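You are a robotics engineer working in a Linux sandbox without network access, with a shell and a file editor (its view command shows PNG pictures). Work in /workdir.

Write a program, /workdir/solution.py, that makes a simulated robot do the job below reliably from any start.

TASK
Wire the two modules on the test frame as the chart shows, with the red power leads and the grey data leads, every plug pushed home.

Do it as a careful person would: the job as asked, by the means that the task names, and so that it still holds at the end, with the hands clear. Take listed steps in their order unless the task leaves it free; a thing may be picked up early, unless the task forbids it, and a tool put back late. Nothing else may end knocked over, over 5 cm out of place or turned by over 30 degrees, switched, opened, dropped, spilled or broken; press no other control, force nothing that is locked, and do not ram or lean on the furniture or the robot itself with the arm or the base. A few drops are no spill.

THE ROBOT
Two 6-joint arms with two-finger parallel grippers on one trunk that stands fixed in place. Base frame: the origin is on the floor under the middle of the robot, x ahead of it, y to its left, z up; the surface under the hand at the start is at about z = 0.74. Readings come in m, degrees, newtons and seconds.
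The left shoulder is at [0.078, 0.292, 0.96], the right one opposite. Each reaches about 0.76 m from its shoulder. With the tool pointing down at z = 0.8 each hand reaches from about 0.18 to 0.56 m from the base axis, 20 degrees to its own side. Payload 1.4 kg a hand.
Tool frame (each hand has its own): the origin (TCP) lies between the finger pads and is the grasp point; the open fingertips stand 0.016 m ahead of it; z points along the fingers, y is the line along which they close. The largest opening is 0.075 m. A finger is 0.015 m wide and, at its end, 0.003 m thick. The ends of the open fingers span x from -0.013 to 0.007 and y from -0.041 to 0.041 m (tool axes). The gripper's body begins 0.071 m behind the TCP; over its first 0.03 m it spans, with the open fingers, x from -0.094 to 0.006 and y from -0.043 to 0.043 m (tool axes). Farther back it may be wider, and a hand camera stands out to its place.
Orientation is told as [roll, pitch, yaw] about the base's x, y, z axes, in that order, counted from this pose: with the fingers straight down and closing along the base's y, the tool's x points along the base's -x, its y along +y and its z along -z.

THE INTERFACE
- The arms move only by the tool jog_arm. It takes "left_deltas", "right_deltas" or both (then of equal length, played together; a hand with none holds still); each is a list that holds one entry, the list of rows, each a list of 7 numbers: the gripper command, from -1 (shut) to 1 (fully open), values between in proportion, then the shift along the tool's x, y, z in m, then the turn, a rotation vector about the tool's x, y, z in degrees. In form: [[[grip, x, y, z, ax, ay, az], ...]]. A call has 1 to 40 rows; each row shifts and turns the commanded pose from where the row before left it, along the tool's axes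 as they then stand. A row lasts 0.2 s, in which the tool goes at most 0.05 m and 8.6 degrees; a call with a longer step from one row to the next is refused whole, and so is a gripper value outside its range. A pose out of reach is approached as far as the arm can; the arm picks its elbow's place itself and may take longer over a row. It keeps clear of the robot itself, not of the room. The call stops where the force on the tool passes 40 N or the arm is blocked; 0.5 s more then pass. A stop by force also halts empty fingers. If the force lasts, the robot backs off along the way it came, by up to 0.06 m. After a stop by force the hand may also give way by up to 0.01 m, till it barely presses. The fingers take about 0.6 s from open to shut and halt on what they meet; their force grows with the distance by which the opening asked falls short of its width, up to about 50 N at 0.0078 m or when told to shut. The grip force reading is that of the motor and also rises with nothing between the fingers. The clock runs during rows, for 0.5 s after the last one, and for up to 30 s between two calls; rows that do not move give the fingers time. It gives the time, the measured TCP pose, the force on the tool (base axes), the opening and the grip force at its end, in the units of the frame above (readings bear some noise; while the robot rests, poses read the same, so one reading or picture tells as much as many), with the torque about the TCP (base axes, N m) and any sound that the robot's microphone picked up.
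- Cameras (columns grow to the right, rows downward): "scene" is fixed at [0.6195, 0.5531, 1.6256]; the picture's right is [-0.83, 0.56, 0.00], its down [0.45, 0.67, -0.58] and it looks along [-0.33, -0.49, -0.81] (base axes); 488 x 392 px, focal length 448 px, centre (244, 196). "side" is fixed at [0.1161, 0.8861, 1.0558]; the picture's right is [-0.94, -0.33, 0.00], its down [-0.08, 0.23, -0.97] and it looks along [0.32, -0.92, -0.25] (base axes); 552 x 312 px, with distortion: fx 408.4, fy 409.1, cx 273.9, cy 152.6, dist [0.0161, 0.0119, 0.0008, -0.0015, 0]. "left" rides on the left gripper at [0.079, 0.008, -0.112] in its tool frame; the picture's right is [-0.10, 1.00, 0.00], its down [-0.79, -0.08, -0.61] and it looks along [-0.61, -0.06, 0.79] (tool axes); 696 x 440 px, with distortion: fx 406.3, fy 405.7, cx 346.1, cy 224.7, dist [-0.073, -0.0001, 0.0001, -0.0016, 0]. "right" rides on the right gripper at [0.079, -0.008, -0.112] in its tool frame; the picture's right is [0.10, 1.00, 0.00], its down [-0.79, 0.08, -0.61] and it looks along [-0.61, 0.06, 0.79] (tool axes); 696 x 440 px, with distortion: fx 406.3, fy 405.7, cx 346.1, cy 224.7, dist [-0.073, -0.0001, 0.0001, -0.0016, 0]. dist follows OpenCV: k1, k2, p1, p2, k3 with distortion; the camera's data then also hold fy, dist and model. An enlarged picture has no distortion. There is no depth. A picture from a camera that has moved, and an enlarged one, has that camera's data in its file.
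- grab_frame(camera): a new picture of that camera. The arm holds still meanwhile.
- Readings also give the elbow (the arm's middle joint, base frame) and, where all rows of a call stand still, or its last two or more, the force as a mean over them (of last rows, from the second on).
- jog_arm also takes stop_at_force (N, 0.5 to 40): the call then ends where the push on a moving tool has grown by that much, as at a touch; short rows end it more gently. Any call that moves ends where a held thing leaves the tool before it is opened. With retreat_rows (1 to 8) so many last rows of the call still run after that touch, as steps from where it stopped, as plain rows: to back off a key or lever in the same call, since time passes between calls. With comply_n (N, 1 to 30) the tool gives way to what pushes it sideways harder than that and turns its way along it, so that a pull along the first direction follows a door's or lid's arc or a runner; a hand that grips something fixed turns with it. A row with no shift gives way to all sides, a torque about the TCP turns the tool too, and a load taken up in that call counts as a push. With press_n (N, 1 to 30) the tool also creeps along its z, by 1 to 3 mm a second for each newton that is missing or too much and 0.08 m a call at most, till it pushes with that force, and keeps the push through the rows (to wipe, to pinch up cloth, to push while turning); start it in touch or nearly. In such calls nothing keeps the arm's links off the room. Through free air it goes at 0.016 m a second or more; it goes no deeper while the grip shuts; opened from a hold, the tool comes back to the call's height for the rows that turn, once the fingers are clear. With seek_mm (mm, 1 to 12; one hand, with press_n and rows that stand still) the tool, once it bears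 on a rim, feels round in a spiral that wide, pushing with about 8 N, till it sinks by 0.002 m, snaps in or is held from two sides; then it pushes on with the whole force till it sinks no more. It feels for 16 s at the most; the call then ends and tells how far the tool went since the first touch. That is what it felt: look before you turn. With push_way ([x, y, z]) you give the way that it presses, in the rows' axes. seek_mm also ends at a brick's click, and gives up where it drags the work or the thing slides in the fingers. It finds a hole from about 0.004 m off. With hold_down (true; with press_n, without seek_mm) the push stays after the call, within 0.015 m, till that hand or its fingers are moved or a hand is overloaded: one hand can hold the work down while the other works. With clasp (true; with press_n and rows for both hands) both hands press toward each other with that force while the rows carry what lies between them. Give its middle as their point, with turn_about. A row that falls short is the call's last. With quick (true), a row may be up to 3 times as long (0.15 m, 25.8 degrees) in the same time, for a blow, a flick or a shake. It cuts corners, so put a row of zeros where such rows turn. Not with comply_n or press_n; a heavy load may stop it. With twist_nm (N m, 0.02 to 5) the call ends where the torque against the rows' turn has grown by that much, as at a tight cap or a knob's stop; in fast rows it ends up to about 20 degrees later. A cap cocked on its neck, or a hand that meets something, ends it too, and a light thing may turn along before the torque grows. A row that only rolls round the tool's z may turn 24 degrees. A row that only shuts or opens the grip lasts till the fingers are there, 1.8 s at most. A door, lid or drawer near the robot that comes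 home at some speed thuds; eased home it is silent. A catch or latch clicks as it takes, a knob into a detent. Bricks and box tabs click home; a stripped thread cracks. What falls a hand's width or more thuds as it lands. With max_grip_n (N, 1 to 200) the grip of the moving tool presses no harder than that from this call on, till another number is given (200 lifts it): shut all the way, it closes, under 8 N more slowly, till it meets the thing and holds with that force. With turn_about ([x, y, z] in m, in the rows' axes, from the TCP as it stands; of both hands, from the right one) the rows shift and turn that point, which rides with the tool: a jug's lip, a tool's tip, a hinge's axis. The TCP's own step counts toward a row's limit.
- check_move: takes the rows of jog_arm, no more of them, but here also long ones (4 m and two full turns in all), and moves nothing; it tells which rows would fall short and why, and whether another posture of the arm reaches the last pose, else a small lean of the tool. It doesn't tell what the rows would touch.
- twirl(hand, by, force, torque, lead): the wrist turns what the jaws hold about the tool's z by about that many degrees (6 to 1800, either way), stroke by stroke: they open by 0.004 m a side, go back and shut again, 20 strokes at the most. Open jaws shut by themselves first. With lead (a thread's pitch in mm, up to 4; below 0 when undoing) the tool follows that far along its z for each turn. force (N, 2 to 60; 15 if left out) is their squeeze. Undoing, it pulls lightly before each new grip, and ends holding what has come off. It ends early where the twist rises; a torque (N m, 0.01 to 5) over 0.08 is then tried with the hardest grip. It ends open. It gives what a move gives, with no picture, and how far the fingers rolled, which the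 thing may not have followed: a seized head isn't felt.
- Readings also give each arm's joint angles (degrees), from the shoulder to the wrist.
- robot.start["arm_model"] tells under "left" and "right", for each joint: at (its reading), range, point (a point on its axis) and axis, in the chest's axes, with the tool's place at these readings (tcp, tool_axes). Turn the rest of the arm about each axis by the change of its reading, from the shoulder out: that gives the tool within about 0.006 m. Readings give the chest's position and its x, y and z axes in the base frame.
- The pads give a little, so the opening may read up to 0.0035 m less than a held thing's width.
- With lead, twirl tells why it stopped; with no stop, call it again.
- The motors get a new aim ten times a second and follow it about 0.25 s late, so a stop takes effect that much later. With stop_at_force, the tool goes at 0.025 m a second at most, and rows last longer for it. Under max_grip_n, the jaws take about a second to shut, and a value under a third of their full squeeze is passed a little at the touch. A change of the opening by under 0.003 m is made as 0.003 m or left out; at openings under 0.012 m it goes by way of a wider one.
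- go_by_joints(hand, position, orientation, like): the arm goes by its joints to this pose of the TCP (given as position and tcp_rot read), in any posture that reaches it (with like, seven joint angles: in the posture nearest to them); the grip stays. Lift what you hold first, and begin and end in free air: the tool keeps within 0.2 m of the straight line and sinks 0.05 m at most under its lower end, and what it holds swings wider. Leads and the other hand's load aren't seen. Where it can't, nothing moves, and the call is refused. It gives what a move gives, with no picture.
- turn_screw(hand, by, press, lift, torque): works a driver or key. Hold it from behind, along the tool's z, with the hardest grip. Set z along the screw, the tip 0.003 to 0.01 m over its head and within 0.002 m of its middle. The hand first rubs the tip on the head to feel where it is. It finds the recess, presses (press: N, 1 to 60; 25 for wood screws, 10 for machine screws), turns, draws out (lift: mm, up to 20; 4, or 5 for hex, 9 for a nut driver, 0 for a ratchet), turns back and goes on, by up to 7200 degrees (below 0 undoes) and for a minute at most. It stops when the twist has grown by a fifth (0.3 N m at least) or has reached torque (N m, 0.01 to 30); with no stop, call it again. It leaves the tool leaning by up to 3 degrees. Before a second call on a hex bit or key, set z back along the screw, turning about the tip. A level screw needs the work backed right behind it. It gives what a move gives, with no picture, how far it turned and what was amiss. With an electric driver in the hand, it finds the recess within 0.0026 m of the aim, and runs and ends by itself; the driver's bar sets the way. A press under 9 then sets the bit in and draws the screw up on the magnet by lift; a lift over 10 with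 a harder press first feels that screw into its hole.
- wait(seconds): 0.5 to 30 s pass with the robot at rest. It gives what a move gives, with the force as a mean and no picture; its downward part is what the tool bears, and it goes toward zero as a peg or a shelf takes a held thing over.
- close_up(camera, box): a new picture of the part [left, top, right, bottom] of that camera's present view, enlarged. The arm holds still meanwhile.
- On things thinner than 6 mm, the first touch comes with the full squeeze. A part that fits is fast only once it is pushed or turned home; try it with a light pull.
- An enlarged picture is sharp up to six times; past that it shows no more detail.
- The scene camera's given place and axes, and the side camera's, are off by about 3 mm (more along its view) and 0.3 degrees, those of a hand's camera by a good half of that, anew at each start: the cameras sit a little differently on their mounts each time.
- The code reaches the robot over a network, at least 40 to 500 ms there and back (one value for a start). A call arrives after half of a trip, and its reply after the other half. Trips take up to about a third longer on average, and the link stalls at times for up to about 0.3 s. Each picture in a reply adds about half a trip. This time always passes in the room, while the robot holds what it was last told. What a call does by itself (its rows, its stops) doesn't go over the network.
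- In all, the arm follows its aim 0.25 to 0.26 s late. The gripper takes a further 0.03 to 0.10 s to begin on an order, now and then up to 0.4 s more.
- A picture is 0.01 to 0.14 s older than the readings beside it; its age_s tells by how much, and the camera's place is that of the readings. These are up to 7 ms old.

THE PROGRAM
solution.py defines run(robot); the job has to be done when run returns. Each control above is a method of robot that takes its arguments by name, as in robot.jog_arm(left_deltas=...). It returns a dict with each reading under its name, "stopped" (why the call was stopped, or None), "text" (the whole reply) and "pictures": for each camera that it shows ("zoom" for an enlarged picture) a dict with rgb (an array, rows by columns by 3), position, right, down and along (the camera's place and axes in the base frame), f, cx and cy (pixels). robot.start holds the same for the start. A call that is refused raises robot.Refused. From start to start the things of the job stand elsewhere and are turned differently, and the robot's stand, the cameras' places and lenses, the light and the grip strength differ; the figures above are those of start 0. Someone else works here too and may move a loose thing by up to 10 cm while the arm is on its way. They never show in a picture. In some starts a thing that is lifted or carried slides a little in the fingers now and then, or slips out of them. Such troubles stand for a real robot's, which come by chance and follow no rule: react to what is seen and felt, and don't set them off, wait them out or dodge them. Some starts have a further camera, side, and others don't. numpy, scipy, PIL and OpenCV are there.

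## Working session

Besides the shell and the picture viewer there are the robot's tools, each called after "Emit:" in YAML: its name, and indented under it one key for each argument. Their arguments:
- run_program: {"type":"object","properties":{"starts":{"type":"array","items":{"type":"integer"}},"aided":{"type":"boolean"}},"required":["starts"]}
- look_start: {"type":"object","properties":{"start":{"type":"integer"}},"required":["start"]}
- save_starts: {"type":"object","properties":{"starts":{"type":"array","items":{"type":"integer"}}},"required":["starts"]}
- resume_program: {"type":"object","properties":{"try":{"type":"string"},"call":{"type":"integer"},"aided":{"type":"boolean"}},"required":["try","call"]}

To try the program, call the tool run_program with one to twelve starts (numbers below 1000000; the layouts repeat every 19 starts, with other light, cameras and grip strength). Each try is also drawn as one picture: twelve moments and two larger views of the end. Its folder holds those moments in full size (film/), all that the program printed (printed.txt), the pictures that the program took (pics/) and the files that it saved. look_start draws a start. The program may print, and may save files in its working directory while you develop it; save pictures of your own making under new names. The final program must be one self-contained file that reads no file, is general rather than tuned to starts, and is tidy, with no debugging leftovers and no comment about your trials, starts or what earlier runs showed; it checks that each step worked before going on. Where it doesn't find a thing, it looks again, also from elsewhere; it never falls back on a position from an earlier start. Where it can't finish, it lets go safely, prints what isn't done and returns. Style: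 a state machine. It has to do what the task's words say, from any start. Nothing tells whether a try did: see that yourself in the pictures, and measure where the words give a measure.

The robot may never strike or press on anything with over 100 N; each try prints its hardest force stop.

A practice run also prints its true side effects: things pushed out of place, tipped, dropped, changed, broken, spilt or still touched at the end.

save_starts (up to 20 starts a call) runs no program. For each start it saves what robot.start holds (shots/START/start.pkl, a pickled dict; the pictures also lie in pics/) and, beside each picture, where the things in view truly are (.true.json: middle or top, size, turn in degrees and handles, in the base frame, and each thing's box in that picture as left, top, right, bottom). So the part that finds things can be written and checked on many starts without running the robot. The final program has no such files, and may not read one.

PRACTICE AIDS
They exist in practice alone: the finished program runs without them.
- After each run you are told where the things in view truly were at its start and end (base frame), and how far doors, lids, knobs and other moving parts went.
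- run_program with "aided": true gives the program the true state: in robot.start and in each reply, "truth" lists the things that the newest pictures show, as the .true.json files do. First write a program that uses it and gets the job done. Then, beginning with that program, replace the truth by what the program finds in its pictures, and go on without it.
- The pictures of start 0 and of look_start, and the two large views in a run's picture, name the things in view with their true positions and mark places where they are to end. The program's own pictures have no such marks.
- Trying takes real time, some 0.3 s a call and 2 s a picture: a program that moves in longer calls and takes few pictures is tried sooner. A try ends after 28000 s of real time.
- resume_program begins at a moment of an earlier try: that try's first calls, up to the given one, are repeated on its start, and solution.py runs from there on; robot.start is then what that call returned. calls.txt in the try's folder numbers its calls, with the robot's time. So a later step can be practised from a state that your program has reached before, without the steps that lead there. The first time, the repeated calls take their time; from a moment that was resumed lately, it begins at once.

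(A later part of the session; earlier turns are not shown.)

View /workdir/w/a.png

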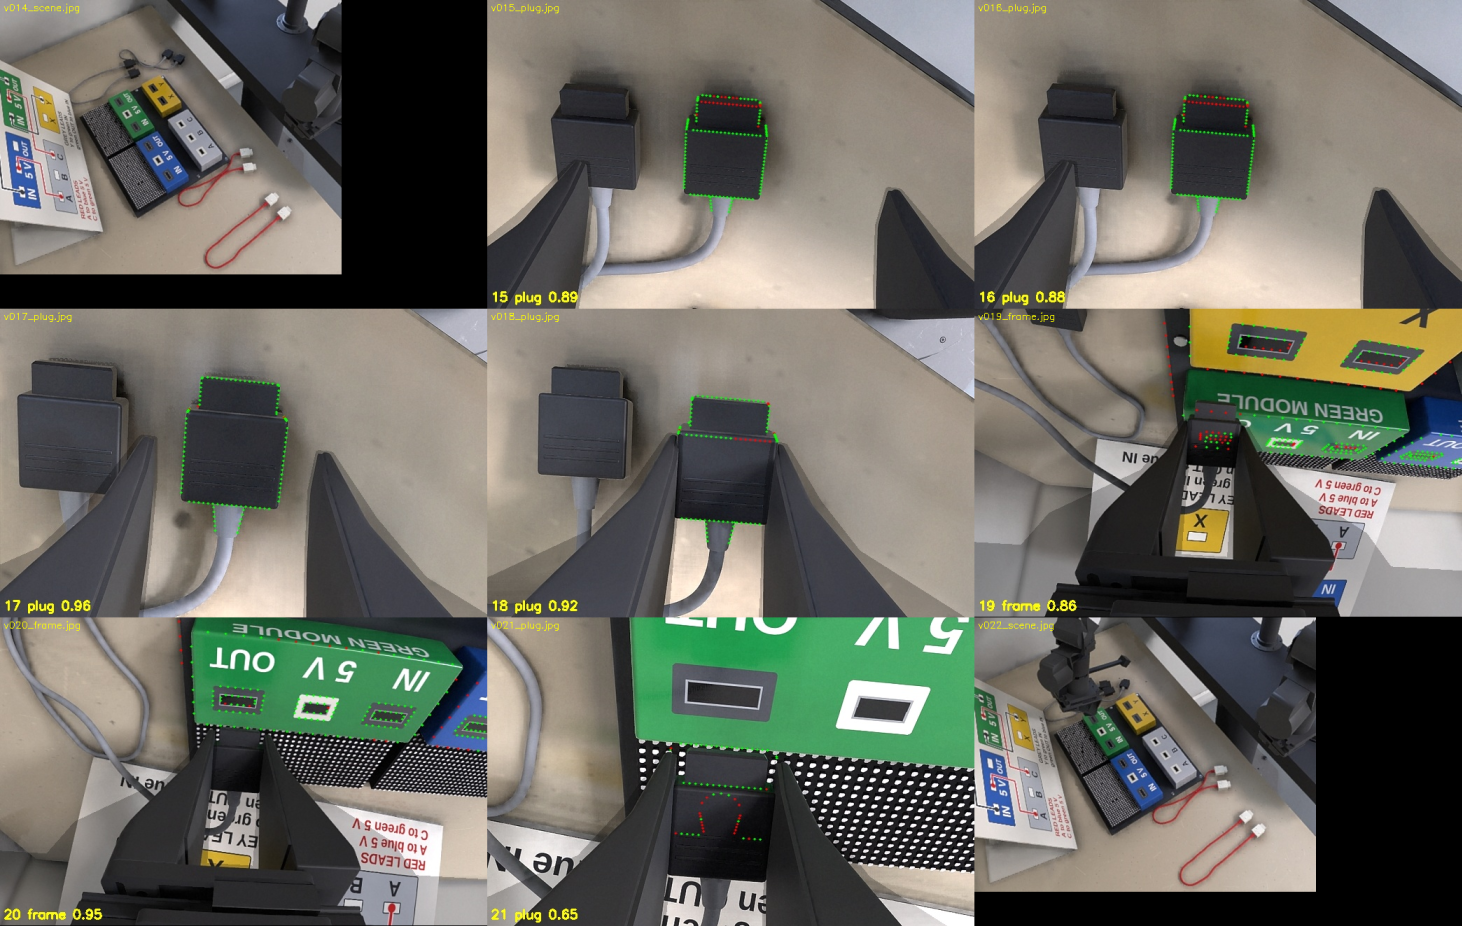

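```bash
cd /workdir && ls && ls src w && wc -l src/* && cat src/10_base.py src/20_shapes.py src/30_view.py
```

```text
pics
runs
shots
solution.py
src
start0
w
src:
10_base.py
20_shapes.py
30_view.py
40_arm.py
50_rig.py
60_sight.py
70_plugs.py
80_find.py
90_job.py

w:
__pycache__
a.png
b
b.png
ba.py
ba2.py
build.sh
cal.py
cal2.py
cal_e.py
data.png
dev.py
e1.py
e10.py
e11.py
e12.py
e2.py
e3.py
e4.py
e5.py
e6.py
e7.py
e8.py
e9.py
fr.py
geo.py
kin.py
lib.py
mont.py
obs.pkl
obs2.pkl
pick_e.py
pl.py
plugviews.pkl
power.png
rd.py
res_e.py
spy.py
src_old
state.pkl
state2.pkl
t1.py
t10.py
t11.py
t2.py
t3.py
t4.py
t5.py
t6.py
t7.py
t8.py
t9.py
x1.py
   88 src/10_base.py
  188 src/20_shapes.py
  181 src/30_view.py
  126 src/40_arm.py
   84 src/50_rig.py
   65 src/60_sight.py
  158 src/70_plugs.py
   26 src/80_find.py
  345 src/90_job.py
 1261 total
import functools
import itertools

import cv2
import numpy as np
from scipy.spatial.transform import Rotation

MM = 1e-3
DEG = np.pi / 180
X, Y, Z = np.eye(3)
TABLE_Z = 0.74
HANDS = ("left", "right")
SIDE = {"left": 1, "right": -1}


# ---------------------------------------------------------------- poses (4 x 4 matrices)

def skew(v):
    return np.array([[0, -v[2], v[1]], [v[2], 0, -v[0]], [-v[1], v[0], 0]])


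def turn(vector):
    """Rotation matrix of a rotation vector."""
    angle = np.linalg.norm(vector)
    if angle < 1e-12:
        return np.eye(3)
    k = skew(vector / angle)
    return np.eye(3) + np.sin(angle) * k + (1 - np.cos(angle)) * k @ k


def pose(rotation=np.eye(3), place=(0, 0, 0)):
    result = np.eye(4)
    result[:3, :3], result[:3, 3] = rotation, place
    return result


def shift(x, y, z):
    return pose(place=(x, y, z))


def inverse(t):
    return pose(t[:3, :3].T, -t[:3, :3].T @ t[:3, 3])


def apply(t, points):
    return np.asarray(points) @ t[:3, :3].T + t[:3, 3]


def from_step(step):
    """Pose of a step: a rotation vector, then a shift."""
    return pose(turn(step[:3]), step[3:])


def step_between(a, b):
    """The step from pose a to pose b, in a's axes."""
    t = inverse(a) @ b
    return np.r_[Rotation.from_matrix(t[:3, :3]).as_rotvec(), t[:3, 3]]


def gap(a, b):
    """Distance and angle between two poses."""
    step = step_between(a, b)
    return np.linalg.norm(step[3:]), np.linalg.norm(step[:3])


def adjoint(t):
    """Carries small steps from the axes of t to those that t is given in."""
    r = t[:3, :3]
    return np.block([[r, np.zeros((3, 3))], [skew(t[:3, 3]) @ r, r]])


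def between(a, b, part):
    return a @ from_step(step_between(a, b) * part)


def spread(degrees, millimetres):
    """Covariance of a step with these standard deviations."""
    return np.diag(np.r_[np.ones(3) * degrees * DEG, np.ones(3) * millimetres * MM] ** 2)


def unit(vectors):
    return vectors / (np.linalg.norm(vectors, axis=-1, keepdims=True) + 1e-12)


def tool_axes(roll, pitch, yaw):
    return Rotation.from_euler("xyz", [roll, pitch, yaw], degrees=True).as_matrix() @ np.diag([-1.0, 1, -1])


# ---------------------------------------------------------------- the things' shapes (mm)

# The test frame's axes: origin on the table under the middle of the near row of sockets,
# x towards the modules, y to the left.
BOXES = {  # x from, x to, y from, y to, top
    "supply": (-40, 22, -5, 155, 40),
    "sender": (-40, 22, -152.5, -37.5, 34),
    "blue": (60, 122, 7, 157, 36),
    "green": (60, 122, -157, -7, 36),
}
PLATE = (-57, 205, -168, 168, 6)
PANELS = (122, 198, -157, 157, 20)
SOCKETS = {  # kind, place
    "A": ("power", (0, 123, 40)),
    "B": ("power", (0, 75, 40)),
    "C": ("power", (0, 27, 40)),
    "X": ("data", (0, -69, 34)),
    "Y": ("data", (0, -121, 34)),
    "blue IN": ("data", (100, 130, 36)),
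    "blue 5 V": ("power", (100, 82, 36)),
    "blue OUT": ("data", (100, 34, 36)),
    "green IN": ("data", (100, -34, 36)),
    "green 5 V": ("power", (100, -82, 36)),
    "green OUT": ("data", (100, -130, 36)),
}
# A plug's axes: origin in the middle of its body, y across its width, z along its nose.
BODY = {"power": np.array([6.5, 10, 12]), "data": np.array([6.5, 13, 12])}  # half sizes
NOSE = {"power": np.array([3.25, 7, 4]), "data": np.array([3.0, 10, 4])}
NOSE_MIDDLE = np.array([0, 0, 16])
BODY_ROUNDING, NOSE_ROUNDING = 1.25, 0.35
BOOT_RADII, BOOT_LENGTH = (4.5, 3.0), 10


def edge_points(start, end, outward, contrast, weight, spacing):
    """Points along an edge. Columns: place (m), direction, outward normal, contrast, weight.

    The contrast is 1 where the outer side is brighter, -1 where it is darker, 0 if unknown.
    """
    start, end = np.array(start, float), np.array(end, float)
    count = max(2, round(np.linalg.norm(end - start) / spacing))
    places = start + np.outer((np.arange(count) + 0.5) / count, end - start)
    return np.c_[places * MM, np.tile([*unit(end - start), *outward, contrast, weight], (count, 1))]


def rectangle_points(x0, x1, y0, y1, z, contrast, weight, corner, spacing):
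    sides = [((x0, y0 + corner), (x0, y1 - corner), -X), ((x1, y0 + corner), (x1, y1 - corner), X),
             ((x0 + corner, y0), (x1 - corner, y0), -Y), ((x0 + corner, y1), (x1 - corner, y1), Y)]
    return np.vstack([edge_points((*a, z), (*b, z), out, contrast, weight, spacing) for a, b, out in sides])


def frame_outline():
    parts = []
    for kind, (x, y, z) in SOCKETS.values():
        if kind == "power":
            parts.append(rectangle_points(x - 9.05, x + 9.05, y - 12.05, y + 12.05, z, -1, 1, 2, 4))
            parts.append(rectangle_points(x - 3.7, x + 3.7, y - 7.6, y + 7.6, z, 1, 0.3, 1, 4))
        else:
            parts.append(rectangle_points(x - 9, x + 9, y - 15, y + 15, z, 1 if x == 0 else 0, 1, 2, 4))
            parts.append(rectangle_points(x - 3.2, x + 3.2, y - 10.3, y + 10.3, z, 1, 0.3, 1, 4))
    for x0, x1, y0, y1, z in BOXES.values():
        parts.append(rectangle_points(x0, x1 - 0.6, y0 + 0.3, y1 - 0.3, z, 0, 0.15, 4, 9))
    plate = rectangle_points(*PLATE, 1, 0.15, 4, 9)
    return np.vstack(parts + [plate[plate[:, 0] < 0.1]])


FRAME_OUTLINE = frame_outline()


def finger_outline(opening):
    """Edges of both finger tips as the hand's camera sees them, in the tool's axes."""
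    corners = [((-16.8, 0.4, 5.2), (-7.7, 0.4, 15.1), -Y), ((-4.9, 0.3, 16.3), (2.1, 0.3, 16.5), -Y),
               ((5.4, 0.5, 15.0), (5.8, 2.5, 15.3), Z), ((5.0, 3.7, 12.7), (4.1, 8.5, -10.5), Y),
               ((4.8, 9.7, -14.8), (5.4, 14.2, -27.2), Y)]
    parts = []
    for side in (-1, 1):
        for a, b, outward in corners:
            ends = [(np.array(p) + (0, opening / 2 / MM, 0)) * (1, side, 1) for p in (a, b)]
            parts.append(edge_points(*ends, outward * (1, side, 1), 0, 1, 1.5))
    return np.vstack(parts)


def hidden_by_box(eye, points, low, high):
    """For each point, whether the box lies between it and the eye."""
    sight = points - eye
    sight[np.abs(sight) < 1e-9] = 1e-9
    a, b = (low - eye) / sight, (high - eye) / sight
    enters, leaves = np.minimum(a, b).max(-1), np.maximum(a, b).min(-1)
    return (enters < leaves) & (enters < 1)


def box_edges(middle, half, rounding, spacing):
    """Points on a rounded box's twelve edges, with their directions and their two faces' normals."""
    rows, inner = [], half - rounding
    for axis, u, v in itertools.product(range(3), (-1, 1), (-1, 1)):
        along, first, second = np.eye(3)[axis], u * np.eye(3)[axis - 1], v * np.eye(3)[axis - 2]
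        count = max(2, round(2 * inner[axis] / spacing))
        for s in ((np.arange(count) + 0.5) / count * 2 - 1) * (inner[axis] - 0.4):
            rows.append([middle + s * along + (first + second) * inner, along, first, second])
    return np.array(rows)


def box_outline(edges, rounding, eye):
    """The edges of a rounded box that face the eye: place, direction, normal, and whether on its rim."""
    places, along, first, second = edges.transpose(1, 0, 2)
    facing = [((eye - places) * face).sum(1) for face in (first, second)]
    rim = facing[0] * facing[1] <= 0
    normal = unit(np.cross(places - eye, along))
    normal *= np.sign((normal * (first + second)).sum(1) + 1e-9)[:, None]
    places = places + rounding * np.where(rim[:, None], normal, unit(first + second))
    crease = np.minimum(*facing) > 0.2 * np.linalg.norm(eye)
    return np.c_[places, along, normal, rim][rim | crease]


def boot_outline(eye):
    """The sides of the cable's boot and the far half of its foot, as box_outline gives them."""
    toward = unit(eye * (1, 1, 0))
    side, rows = np.cross(Z, toward), []
    for sign, part in itertools.product((-1, 1), np.linspace(0.1, 0.9, 7)):
        radius = BOOT_RADII[0] + part * (BOOT_RADII[1] - BOOT_RADII[0])
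        rows.append([*(sign * radius * side - Z * (12 + part * BOOT_LENGTH)), *Z, *(sign * side), 1])
    if eye[2] < -0.25 * np.linalg.norm(eye):
        for angle in np.linspace(-1.1, 1.1, 7):
            outward = np.cos(angle) * toward + np.sin(angle) * side
            rows.append([*(BOOT_RADII[0] * outward - Z * 12), *np.cross(Z, outward), *outward, 1])
    return np.array(rows)


def box_corners(x0, x1, y0, y1, z0, z1):
    return np.array(list(itertools.product((x0, x1), (y0, y1), (z0, z1))), float) * MM


class Shape:
    """A plug's shape. Edgewise, it is turned a quarter round its nose, so that y lies across its thickness."""

    def __init__(self, kind, edgewise):
        order = [1, 0, 2] if edgewise else [0, 1, 2]
        self.kind, self.edgewise = kind, edgewise
        self.body, self.nose = BODY[kind][order], NOSE[kind][order]
        self.width = 2 * self.body[1] * MM
        self.body_edges = box_edges(np.zeros(3), self.body, BODY_ROUNDING, 1.3)
        self.nose_edges = box_edges(NOSE_MIDDLE, self.nose, NOSE_ROUNDING, 1.3)
        signs = box_corners(-1, 1, -1, 1, -1, 1)
        self.hulls = [signs * self.body, signs * self.nose + NOSE_MIDDLE * MM, box_corners(-4, 4, -4, 4, -22, -12)]
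        self.corners = np.vstack(self.hulls[:2])

    def outline(self, eye):
        """The plug's edges as seen from a point given in its own axes."""
        eye, body, nose = eye / MM, self.body, self.nose
        shell = box_outline(self.body_edges, BODY_ROUNDING, eye)
        shell = shell[~hidden_by_box(eye, shell[:, :3], np.array([-4, -4, -24]), np.array([4, 4, -12.5]))]
        shell = shell[~hidden_by_box(eye, shell[:, :3], NOSE_MIDDLE - nose, NOSE_MIDDLE + nose)]
        tip = box_outline(self.nose_edges, NOSE_ROUNDING, eye)
        rest = np.vstack([tip[tip[:, 2] > 13], boot_outline(eye)])
        points = np.vstack([shell, rest[~hidden_by_box(eye, rest[:, :3], 0.3 - body, body - 0.3)]])
        return np.c_[points[:, :3] * MM, points[:, 3:9], np.zeros(len(points)), 0.25 + 0.75 * points[:, 9]]


SHAPES = {(kind, edgewise): Shape(kind, edgewise) for kind in BODY for edgewise in (False, True)}

# The hand, in the tool's axes. A finger is given by levels: z, x from, x to, thickness.
FINGER = np.array([(16, -6, 5, 3.2), (5, -16.8, 5.2, 5.7), (-10, -26, 5.5, 9), (-28, -45, 6, 15), (-53, -93, 7, 38),
                   (-72, -94, 7, 42)])
PALM, CAMERA, WRIST = (-94, 8, -85, 85, -95, -68), (52, 106, -30, 30, -140, -92), (-82, -4, -40, 40, -240, -95)


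def finger_level(level, opening, side):
    z, back, front, thickness = level * MM
    return np.array([(x, side * (opening / 2 + out), z) for x in (back, front) for out in (0, thickness)])


def gripper_hulls(opening):
    """Convex parts of the fingers and the palm."""
    return [box_corners(*PALM)] + [np.vstack([finger_level(level, opening, side) for level in pair])
                                   for side in (-1, 1) for pair in zip(FINGER, FINGER[1:])]


@functools.lru_cache
def hand_points(opening):
    """Points all over the hand, close enough together to stand for it."""
    points = []
    for z, side in itertools.product(np.arange(16, -72, -2.0), (-1, 1)):
        level = np.array([np.interp(-z, -FINGER[:, 0], column) for column in FINGER.T])
        a, b, c, d = finger_level(level, opening, side)
        points += [np.linspace(a, b, 4), np.linspace(b, d, 9), c[None]]
    for x0, x1, y0, y1, z0, z1 in (PALM, CAMERA, WRIST):
        grid = itertools.product(np.linspace(x0, x1, 7), np.linspace(y0, y1, 9), np.linspace(z0, z1, 4))
        points.append(np.array(list(grid)) * MM)
    return np.vstack(points)
# ---------------------------------------------------------------- pictures and edge fitting

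def given_camera_pose(picture):
    u, _, vt = np.linalg.svd(np.array([picture["right"], picture["down"], picture["along"]], float).T)
    return pose(u @ vt, picture["position"])


def sample(image, pixels):
    """Interpolates an image at an array of pixel places."""
    grid = (pixels - 0.5).astype(np.float32).reshape(len(pixels), -1, 2)
    values = cv2.remap(image, grid[..., 0], grid[..., 1], cv2.INTER_LINEAR, borderMode=cv2.BORDER_REPLICATE)
    return values.reshape(pixels.shape[:-1] + image.shape[2:])


class View:
    """A picture with its lens and the best known pose of its camera."""

    def __init__(self, picture, camera_pose=None):
        self.rgb = np.asarray(picture["rgb"], np.float32)
        self.height, self.width = self.rgb.shape[:2]
        self.pose = given_camera_pose(picture) if camera_pose is None else camera_pose
        self.focal = np.array([picture["f"], picture.get("fy", picture["f"])], float)
        self.centre = np.array([picture["cx"], picture["cy"]], float)
        self.distortion = np.array(picture.get("dist", np.zeros(5)), float)
        self.blocked = np.zeros((self.height, self.width), np.float32)

    @property
    def eye(self):
        return self.pose[:3, 3]

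    def depth(self, points):
        return (np.asarray(points) - self.eye) @ self.pose[:3, 2]

    def project(self, points):
        local = (np.asarray(points) - self.eye) @ self.pose[:3, :3]
        flat = local[..., :2] / np.maximum(local[..., 2:], 1e-3)
        if self.distortion.any():
            k1, k2, p1, p2, k3 = self.distortion
            x, y = flat[..., 0], flat[..., 1]
            r = np.minimum(x * x + y * y, 2.0)
            gain = 1 + r * (k1 + r * (k2 + r * k3))
            flat = np.stack([x * gain + 2 * p1 * x * y + p2 * (r + 2 * x * x),
                             y * gain + 2 * p2 * x * y + p1 * (r + 2 * y * y)], -1)
        return flat * self.focal + self.centre

    def rays(self, pixels):
        lens = np.array([[self.focal[0], 0, self.centre[0]], [0, self.focal[1], self.centre[1]], [0, 0, 1]])
        flat = cv2.undistortPoints(np.array(pixels, float).reshape(-1, 1, 2), lens, self.distortion)[:, 0]
        return unit(np.c_[flat, np.ones(len(flat))] @ self.pose[:3, :3].T)

    def shows(self, points, margin=2):
        """Which points lie in the picture and clear of what is known to block it."""
        pixels = self.project(points)
        inside = (pixels > margin).all(-1) & (pixels < (self.width - margin, self.height - margin)).all(-1)
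        return inside & (self.depth(points) > 0.03) & (sample(self.blocked, pixels) < 0.5)

    def block(self, points, margin=0):
        """Marks the convex hull of these points as not to be looked at."""
        hull = cv2.convexHull(np.clip(self.project(points), -9000, 9000).astype(np.int32))
        cv2.fillConvexPoly(self.blocked, hull, 1.0)
        if margin:
            cv2.polylines(self.blocked, [hull], True, 1.0, int(2 * margin))

    def box_round(self, points):
        """A part of the picture, of the picture's shape, that holds these points."""
        pixels, size = self.project(points), np.array([self.width, self.height])
        half = size / 2 * np.clip((np.ptp(pixels, axis=0) / size).max(), 1 / 6, 1)
        middle = np.clip((pixels.min(0) + pixels.max(0)) / 2, half, size - half)
        return [round(float(value)) for value in (*(middle - half), *(middle + half))]

    def from_above(self, low, high, z, step):
        """The picture laid on a level rectangle (rows along x), which cells it shows, and their places."""
        x, y = np.meshgrid(*(np.arange(a, b, step) for a, b in zip(low, high)), indexing="ij")
        places = np.dstack([x, y, np.full_like(x, z)])
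        return sample(self.rgb, self.project(places)), self.shows(places), places

    def outline_in_picture(self, outline, where):
        """The outline's shown points, their pixels, and their normals and tangents (per mm) there."""
        outline = outline[self.shows(apply(where, outline[:, :3]))]
        pixels = self.project(apply(where, outline[:, :3]))
        tangents = self.project(apply(where, outline[:, :3] + outline[:, 3:6] * MM)) - pixels
        outward = self.project(apply(where, outline[:, :3] + outline[:, 6:9] * MM)) - pixels
        normals = unit(tangents[:, ::-1] * (-1, 1))
        return outline, pixels, normals * np.sign((normals * outward).sum(1))[:, None], tangents

    def find_edges(self, pixels, normals, tangents, contrast, reach):
        """Offset along each normal to the likeliest edge within reach, and whether there is one."""
        offsets = np.arange(-reach - 1.5, reach + 1.51, 0.5)
        sideways = np.linspace(-0.8, 0.8, 7)
        grid = (pixels[:, None, None] + offsets[:, None, None] * normals[:, None, None]
                + sideways[:, None] * tangents[:, None, None])
        profile = sample(self.rgb, grid).mean(2)
        profile = (profile[:, :-2] + profile[:, 1:-1] + profile[:, 2:]) / 3
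        slope, offsets = profile[:, 4:] - profile[:, :-4], offsets[3:-3]
        strength = np.linalg.norm(slope, axis=2) * (contrast[:, None] * slope.sum(2) >= 0)
        peak = (strength[:, 1:-1] >= strength[:, :-2]) & (strength[:, 1:-1] > strength[:, 2:])
        score = peak * np.sqrt(strength[:, 1:-1]) * np.exp(-(offsets[1:-1] / reach) ** 2)
        rows, best = np.arange(len(pixels)), score.argmax(1) + 1
        before, top, after = (strength[rows, best + k] for k in (-1, 0, 1))
        fine = 0.25 * (before - after) / np.minimum(before - 2 * top + after, -1e-6)
        found = (score.max(1) > 0) & (top > 2.5 + 0.03 * profile[rows, best + 2].mean(1))
        return offsets[best] + np.clip(fine, -0.5, 0.5), found


class Fit:
    """The pose at which an outline lies best on a view's edges, given a start and its covariance.

    outline(eye) gives the edge points for an eye in the thing's axes. information and pull
    describe what the picture alone says about a step from that pose; support is the share
    of the shown edge that was found, and amount its weight.
    """

    def __init__(self, view, outline, start, covariance, reaches, expected=None, noise=1.0):
        expected = start if expected is None else expected
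        prior = np.linalg.inv(covariance)
        self.pose, self.information, self.pull = start, np.zeros((6, 6)), np.zeros(6)
        self.support = self.amount = 0.0
        for reach in reaches:
            points = outline(apply(inverse(self.pose), view.eye))
            if view.shows(apply(self.pose, points[:, :3])).sum() < 8:
                self.support = self.amount = 0.0
                return
            points, pixels, normals, tangents = view.outline_in_picture(points, self.pose)
            offsets, found = view.find_edges(pixels, normals, tangents, points[:, 9], reach)
            targets = pixels + offsets[:, None] * normals
            places, width = points[:, :3], max(0.7, reach / 3)
            for _ in range(3):
                pixels = view.project(apply(self.pose, places))
                errors = ((targets - pixels) * normals).sum(1)
                slopes = np.stack([((view.project(apply(self.pose, places + 1e-5 * axis)) - pixels)
                                    * normals).sum(1) / 1e-5 for axis in np.eye(3)], 1)
                jacobian = np.c_[np.cross(places, slopes), slopes]
                weights = found * points[:, 10] / (1 + (errors / width) ** 2) ** 2 / noise ** 2
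                self.information = jacobian.T @ (jacobian * weights[:, None])
                self.pull = jacobian.T @ (weights * errors)
                step = np.linalg.solve(self.information + prior,
                                       self.pull + prior @ step_between(self.pose, expected))
                self.pose = self.pose @ from_step(step)
                self.pull = self.pull - self.information @ step
            self.points, self.agrees = points, found & (np.abs(errors) < 1.3 * width)
            self.amount = (self.agrees * points[:, 10]).sum()
            self.support = self.amount / points[:, 10].sum()
        self.covariance = np.linalg.inv(self.information + prior)


def edge_maps(view, blur, margin):
    """For each of twelve directions, how much of a clean edge across it each pixel shows (0 to 1)."""
    level = cv2.GaussianBlur(np.log(view.rgb + 12), (0, 0), blur)
    grey = level.mean(2, keepdims=True)
    level = np.dstack([grey, (level - grey) * 1.5])
    gx, gy = (cv2.Sobel(level, -1, *order) * blur / 3.2 for order in ((1, 0), (0, 1)))
    xx, yy, xy = (gx * gx).sum(2), (gy * gy).sum(2), (gx * gy).sum(2)
    size = np.sqrt(xx + yy) + 1e-6
    weight = np.minimum(size / 0.25, 1) ** 0.7 * (1 - view.blocked) / size ** 2
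    maps = [np.maximum(weight * ((xx - yy) * np.cos(angle) + 2 * xy * np.sin(angle) - 0.3 * size ** 2) / 0.7, 0)
            for angle in np.arange(12) * np.pi / 6]
    return np.pad(np.array(maps, np.float32), ((0, 0), (margin, margin), (margin, margin)))


def best_slide(view, outline, candidates, reach, blur, count=1):
    """Slides the outline, at each candidate pose, over the picture; gives the best (score, pose) pairs."""
    margin, stride = int(reach) + 2, max(1, int(blur * 1.2))
    maps = edge_maps(view, blur, margin)
    line = np.arange(-(int(reach) // stride), int(reach) // stride + 1) * stride
    slides = np.stack(np.meshgrid(line, line), -1).reshape(-1, 2)
    jumps, results = slides @ (1, maps.shape[2]), []
    for where in candidates:
        points = outline(apply(inverse(where), view.eye))
        points = points[points[:, 10] > 0.2]
        if view.shows(apply(where, points[:, :3])).sum() < 8:
            continue
        points, pixels, normals, _ = view.outline_in_picture(points, where)
        thin = slice(None, None, 1 + len(points) // 200)
        weights, pixels, normals = points[thin, 10].astype(np.float32), pixels[thin], normals[thin]
        layers = np.round(np.arctan2(normals[:, 1], normals[:, 0]) * 12 / np.pi).astype(int) % 12
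        at = np.ravel_multi_index((layers, *(pixels.astype(int) + margin).T[::-1]), maps.shape)
        scores = maps.ravel()[at + jumps[:, None]] @ weights / (weights.sum() + 10)
        best = scores.argmax()
        swing = turn(np.cross(*view.rays([pixels.mean(0), pixels.mean(0) + slides[best]])))
        results.append((scores[best], pose(swing, view.eye - swing @ view.eye) @ where))
    return sorted(results, key=lambda result: -result[0])[:count]
```

```bash
cd /workdir && cat src/40_arm.py src/50_rig.py src/60_sight.py
```

```text
# ---------------------------------------------------------------- the arms

class Arm:
    """An arm's kinematics, and the errors of its readings as learnt from pictures of the test frame.

    The errors are: joint offsets (6), sag of the joints under the hand's weight (6), a step
    of the arm's base (6) and a step of the hand (6).
    """

    JOINTS = [0, 1, 3, 4, 5, 6]
    ERROR_SPREAD = np.r_[np.array([2, 2, 2, 4, 3, 3]) * DEG, np.array([0.01, 3, 3, 12, 3, 3]) * DEG,
                         np.full(3, 0.7 * DEG), np.full(3, 12 * MM), np.full(3, 0.25 * DEG), np.full(3, 4 * MM)]
    UNEXPLAINED = spread(0.12, 0.35)

    def __init__(self, hand, start):
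        model = start["arm_model"][hand]
        chest = pose(np.array(start["chest axes"], float).T, start["chest position"])
        self.hand, self.grip = hand, 1.0
        self.rest = np.array(model["at"])[self.JOINTS] * DEG
        self.limits = np.array(model["range"])[self.JOINTS] * DEG
        self.pivots = apply(chest, np.array(model["point"])[self.JOINTS])
        self.axes = unit(np.array(model["axis"], float)[self.JOINTS]) @ chest[:3, :3].T
        self.update(start)
        self.rest_pose = self.command = self.reading
        self.lens = start["pictures"][hand]
        self.given_mount = inverse(self.reading) @ given_camera_pose(self.lens)
        self.mount = self.given_mount
        self.errors, self.covariance = np.zeros(24), np.diag(self.ERROR_SPREAD ** 2)
        self.sightings = []

    def update(self, reply):
        name = self.hand
        self.reading = pose(tool_axes(*reply[name + "_tcp_rot"]), reply[name + "_position"])
        self.joints = np.array(reply[name + "_joint angles"])[self.JOINTS] * DEG
        self.opening = reply[name + "_opening"]
        self.force = np.array(reply[name + "_ft_force"])

    def chain(self, joints):
        """The tool's pose as it would read at these joint angles, and the joints' pivots and axes."""
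        rotation, offset, pivots, axes = np.eye(3), np.zeros(3), [], []
        for pivot, axis, angle in zip(self.pivots, self.axes, joints - self.rest):
            pivots.append(rotation @ pivot + offset)
            axes.append(rotation @ axis)
            swing = turn(axes[-1] * angle)
            rotation, offset = swing @ rotation, swing @ (offset - pivots[-1]) + pivots[-1]
        return pose(rotation, offset) @ self.rest_pose, np.array(pivots), np.array(axes)

    def camera_at(self, joints, reading):
        """The camera's true pose at a reading, and how a step of it (base axes) depends on the errors."""
        plain, pivots, axes = self.chain(joints)
        weights = [(apply(plain, (-0.045, 0, -0.11)), 1.0, 6), (pivots[3], 0.7, 3), (pivots[2], 0.8, 2)]
        torques = sum(mass * (np.cross(at - pivots, -Z) * axes).sum(1) * (np.arange(6) < carriers)
                      for at, mass, carriers in weights)
        torques[1:3] -= (0.6, 0.35)
        bent, pivots, axes = self.chain(joints + self.errors[:6] + self.errors[6:12] * torques)
        hand = from_step(self.errors[12:18]) @ bent @ inverse(plain) @ reading @ from_step(self.errors[18:])
        by_joint = np.c_[axes, np.cross(pivots, axes)].T
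        return hand @ self.given_mount, np.hstack([by_joint, by_joint * torques, np.eye(6), adjoint(hand)])

    def tool_at(self, joints, reading):
        return self.camera_at(joints, reading)[0] @ inverse(self.mount)

    @property
    def tool(self):
        return self.tool_at(self.joints, self.reading)

    @property
    def camera(self):
        return self.camera_at(self.joints, self.reading)[0]

    def doubt(self, thing):
        """Covariance of a fixed thing's pose, in its own axes, as this arm's camera would see it."""
        camera, jacobian = self.camera_at(self.joints, self.reading)
        jacobian, own = adjoint(inverse(thing)) @ jacobian, adjoint(inverse(thing) @ camera)
        return jacobian @ self.covariance @ jacobian.T + 4 * own @ self.UNEXPLAINED @ own.T

    def learn(self, view, fit, frame):
        """Refits the errors with one more sighting of the test frame."""
        seen = inverse(view.pose) @ fit.pose
        own = adjoint(inverse(seen))
        soften = np.linalg.inv(np.eye(6) + fit.information @ own @ self.UNEXPLAINED @ own.T)
        self.sightings.append((self.joints, self.reading, seen, soften @ fit.information, soften @ fit.pull))
        for _ in range(3 if len(self.sightings) < 6 else 1):
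            information, pull = np.diag(self.ERROR_SPREAD ** -2), -self.errors / self.ERROR_SPREAD ** 2
            for joints, reading, seen, weight, offset in self.sightings:
                camera, jacobian = self.camera_at(joints, reading)
                jacobian = adjoint(inverse(frame)) @ jacobian
                information += jacobian.T @ weight @ jacobian
                pull += jacobian.T @ (weight @ step_between(camera @ seen, frame) - offset)
            self.covariance = np.linalg.inv(information)
            self.errors = self.errors + self.covariance @ pull

    def solve(self, reading, joints):
        """Joint angles for a reading, and their least margin to a limit (negative: out of reach)."""
        for _ in range(30):
            now, pivots, axes = self.chain(joints)
            step = step_between(now, reading)
            error = np.r_[0.2 * now[:3, :3] @ step[:3], now[:3, :3] @ step[3:]]
            if np.linalg.norm(error) < 2e-4:
                return joints, np.minimum(joints - self.limits[:, 0], self.limits[:, 1] - joints).min()
            jacobian = np.c_[0.2 * axes, np.cross(axes, now[:3, 3] - pivots)].T
            change = np.linalg.solve(jacobian.T @ jacobian + 2e-5 * np.eye(6), jacobian.T @ error)
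            joints = joints + change * min(1, 0.4 / np.abs(change).max())
        return joints, -1.0

    def aim(self, tool, joints=None):
        """The reading, joint angles and joint margin at which the tool truly has this pose."""
        joints, reading = self.rest if joints is None else joints, tool
        for _ in range(3):
            reading = reading @ inverse(self.tool_at(joints, reading)) @ tool
            joints, margin = self.solve(reading, joints)
        return reading, joints, margin

    def eased(self, reading, joints):
        """The reading, its joint angles and margin, leaning outward where the arm or the wrist needs it."""
        for _ in range(10):
            found, margin = self.solve(reading, joints)
            stretched = margin == -1 or found[2] < 8 * DEG
            excess = 4 * DEG if stretched else found[3] - (self.limits[3, 1] - 1.5 * DEG)
            if excess < 0:
                break
            axis = unit(np.cross(reading[:3, 3] - self.pivots[0], Z))
            reading = pose(turn(axis * (excess + 0.3 * DEG)) @ reading[:3, :3], reading[:3, 3])
        return reading, found, margin


# ---------------------------------------------------------------- moving and looking

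STILL = np.zeros(6)
PLATFORM = box_corners(-300, 152, -450, 450, 775, 852)


class Rig:
    """The robot's controls, in terms of true poses."""

    def __init__(self, robot):
        self.robot = robot
        self.arms = {hand: Arm(hand, robot.start) for hand in HANDS}
        self.heard = ""

    def other(self, arm):
        return self.arms[HANDS[arm.hand == "left"]]

    def jog(self, arm, steps, **options):
        """Plays the steps, in as many calls as it takes; gives why they were stopped, or None."""
        for first in range(0, len(steps), 40):
            rows = [[arm.grip, *map(float, step[3:]), *map(float, step[:3] / DEG)] for step in steps[first:first + 40]]
            reply = self.robot.jog_arm(**{arm.hand + "_deltas": [rows]}, **options)
            self.heard += str(reply.get("heard") or "")
            for each in self.arms.values():
                each.update(reply)
            arm.command = functools.reduce(np.matmul, map(from_step, steps[first:first + 40]), arm.command)
            if reply["stopped"]:
                arm.command = arm.reading
                return reply["stopped"]
        return None

    def follow(self, arm, readings, stride, swing, **options):
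        """Goes from the first of these readings through the others, by at most stride (m) and swing a row."""
        steps = []
        for here, there in zip(readings, readings[1:]):
            distance, angle = gap(here, there)
            count = int(max(1, np.ceil(distance / stride), np.ceil(angle / swing)))
            stations = [between(here, there, k / count) for k in range(count + 1)]
            steps += [step_between(a, b) for a, b in zip(stations, stations[1:])]
        return self.jog(arm, steps, **options)

    def move(self, arm, *tools, stride=0.01, swing=5 * DEG, **options):
        """Takes the tool through these poses on straight lines."""
        readings, joints = [arm.reading], arm.joints
        for tool in tools:
            reading, joints, _ = arm.eased(arm.aim(tool, joints)[0], joints)
            readings.append(reading)
        return self.follow(arm, readings, stride, swing, **options)

    def sweep(self, arm, *tools, stride=0.03, **options):
        """Takes the tool through these poses, turning the joints evenly in between."""
        readings, joints = [arm.reading], arm.joints
        for tool in tools:
            reading, goal, margin = arm.eased(arm.aim(tool)[0], arm.rest)
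            if margin < 0:
                return "out of reach"
            distance, angle = gap(readings[-1], reading)
            count = int(max(1, np.ceil(1.15 * distance / stride), np.ceil(np.abs(goal - joints).max() / (7 * DEG)),
                            np.ceil(angle / (7 * DEG))))
            readings += [arm.chain(joints + (goal - joints) * k / count)[0] for k in range(1, count + 1)]
            joints = goal
        return self.follow(arm, readings, 0.048, 8.4 * DEG, **options)

    def set_opening(self, arm, opening, **options):
        arm.grip = float(np.clip(opening / 0.0375 - 1, -1, 1))
        return self.jog(arm, [STILL] * 3, **options)

    def picture(self, camera, box=None):
        if box is None:
            return self.robot.grab_frame(camera=camera)["pictures"][camera]
        return self.robot.close_up(camera=camera, box=box)["pictures"]["zoom"]

    def look(self, arm, points=None, blocking=True):
        """A view from this arm's camera, enlarged to the given points."""
        box = None if points is None else View(arm.lens, arm.camera).box_round(points)
        picture = self.picture(arm.hand, box)
        arm.reading = given_camera_pose(picture) @ inverse(arm.given_mount)
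        view = View(picture, arm.camera)
        if blocking:
            for hull in gripper_hulls(arm.opening):
                view.block(apply(arm.tool, hull), 3)
        return view


# ---------------------------------------------------------------- finding the test frame

def find_frame(view):
    """The test frame's rough pose, from the colours of its boxes; None if they aren't there."""
    step = 2 * MM
    colours, shown, places = view.from_above((0.15, -0.4), (0.7, 0.45), TABLE_Z + 37 * MM, step)
    red, green, blue = np.moveaxis(colours / (colours.sum(2, keepdims=True) + 30), 2, 0)
    marks = {"blue": blue - red, "green": 2 * (green - np.maximum(red, blue)),
             "sender": np.minimum(red, green) - blue - 0.1}
    x, y = np.meshgrid(np.arange(-80, 160, step / MM), np.arange(-200, 200, step / MM), indexing="ij")
    best_score, best = 0.04, None
    for yaw in np.arange(-24, 25, 2) * DEG:
        u, v = x * np.cos(yaw) + y * np.sin(yaw), y * np.cos(yaw) - x * np.sin(yaw)
        scores = 0
        for name, mark in marks.items():
            x0, x1, y0, y1, _ = BOXES[name]
            inside = ((u > x0) & (u < x1) & (v > y0) & (v < y1)).astype(np.float32)
            mark = (np.clip(mark, 0, 0.2) * shown).astype(np.float32)
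            scores = scores + cv2.matchTemplate(mark, inside - inside.mean(), cv2.TM_CCORR) / inside.sum() / 3
        if scores.max() > best_score:
            corner = places[np.unravel_index(scores.argmax(), scores.shape)]
            best_score = scores.max()
            best = pose(turn(Z * yaw), (corner[0] + 80 * MM, corner[1] + 200 * MM, TABLE_Z))
    return best


def levelled(frame):
    return pose(turn(Z * np.arctan2(frame[1, 0], frame[0, 0])), (*frame[:2, 3], TABLE_Z))


def fit_frame(view, frame, doubt):
    """Fits the frame's outline near its expected pose, searching as widely as the doubt asks for."""
    def outline(_):
        return FRAME_OUTLINE

    points = apply(frame, FRAME_OUTLINE[::9, :3])
    points = points[view.shows(points)]
    if len(points) < 3:
        return None
    tries = [frame @ from_step(sign * step) for step in np.linalg.cholesky(doubt).T for sign in (-1, 1)]
    moved = [view.project(apply(each @ inverse(frame), points)) - view.project(points) for each in tries]
    blur = np.sqrt((np.array(moved) ** 2).sum((0, 2)).mean() / 2)
    millimetre = view.focal[0] * MM / view.depth(points).mean()
    starts = [frame]
    if blur > 0.7 * millimetre:
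        middle, along = points.mean(0), view.pose[:3, 2]
        wide = blur > 6 * millimetre
        candidates = [pose(place=middle + along * depth) @ pose(turn(along * roll * DEG)) @ pose(place=-middle) @ frame
                      for roll in (np.arange(-7.5, 8, 1.5) if wide else (-1, 0, 1))
                      for depth in ((-0.015, 0, 0.015) if wide else (0,))]
        found = best_slide(view, outline, candidates, min(3 * blur + 4, 90), max(1.2, 0.8 * millimetre), 2)
        starts += [where for _, where in found]
    reaches = np.maximum(np.array([3.5, 2.5, 1.6, 1.2, 1.0]) * millimetre, (4, 3.5, 3, 2.5, 2.5))
    return max((Fit(view, outline, start, doubt, reaches, frame) for start in starts), key=lambda fit: fit.amount)


def fit_fingers(view, arm):
    """The fingers' true pose, from their outline in the arm's own picture."""
    def outline(_):
        return finger_outline(arm.opening)

    tool, scale = arm.camera @ inverse(arm.given_mount), view.focal[0] / 400
    candidates = [tool @ shift(-0.6 * depth, 0, 0.8 * depth) for depth in (-0.004, 0, 0.004)]
    start = pose(tool[:3, :3], best_slide(view, outline, candidates, 22 * scale, scale)[0][1][:3, 3])
    return Fit(view, outline, start, spread(0.15, 3), np.array([4, 2.5, 2, 1.5]) * scale, tool)
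```

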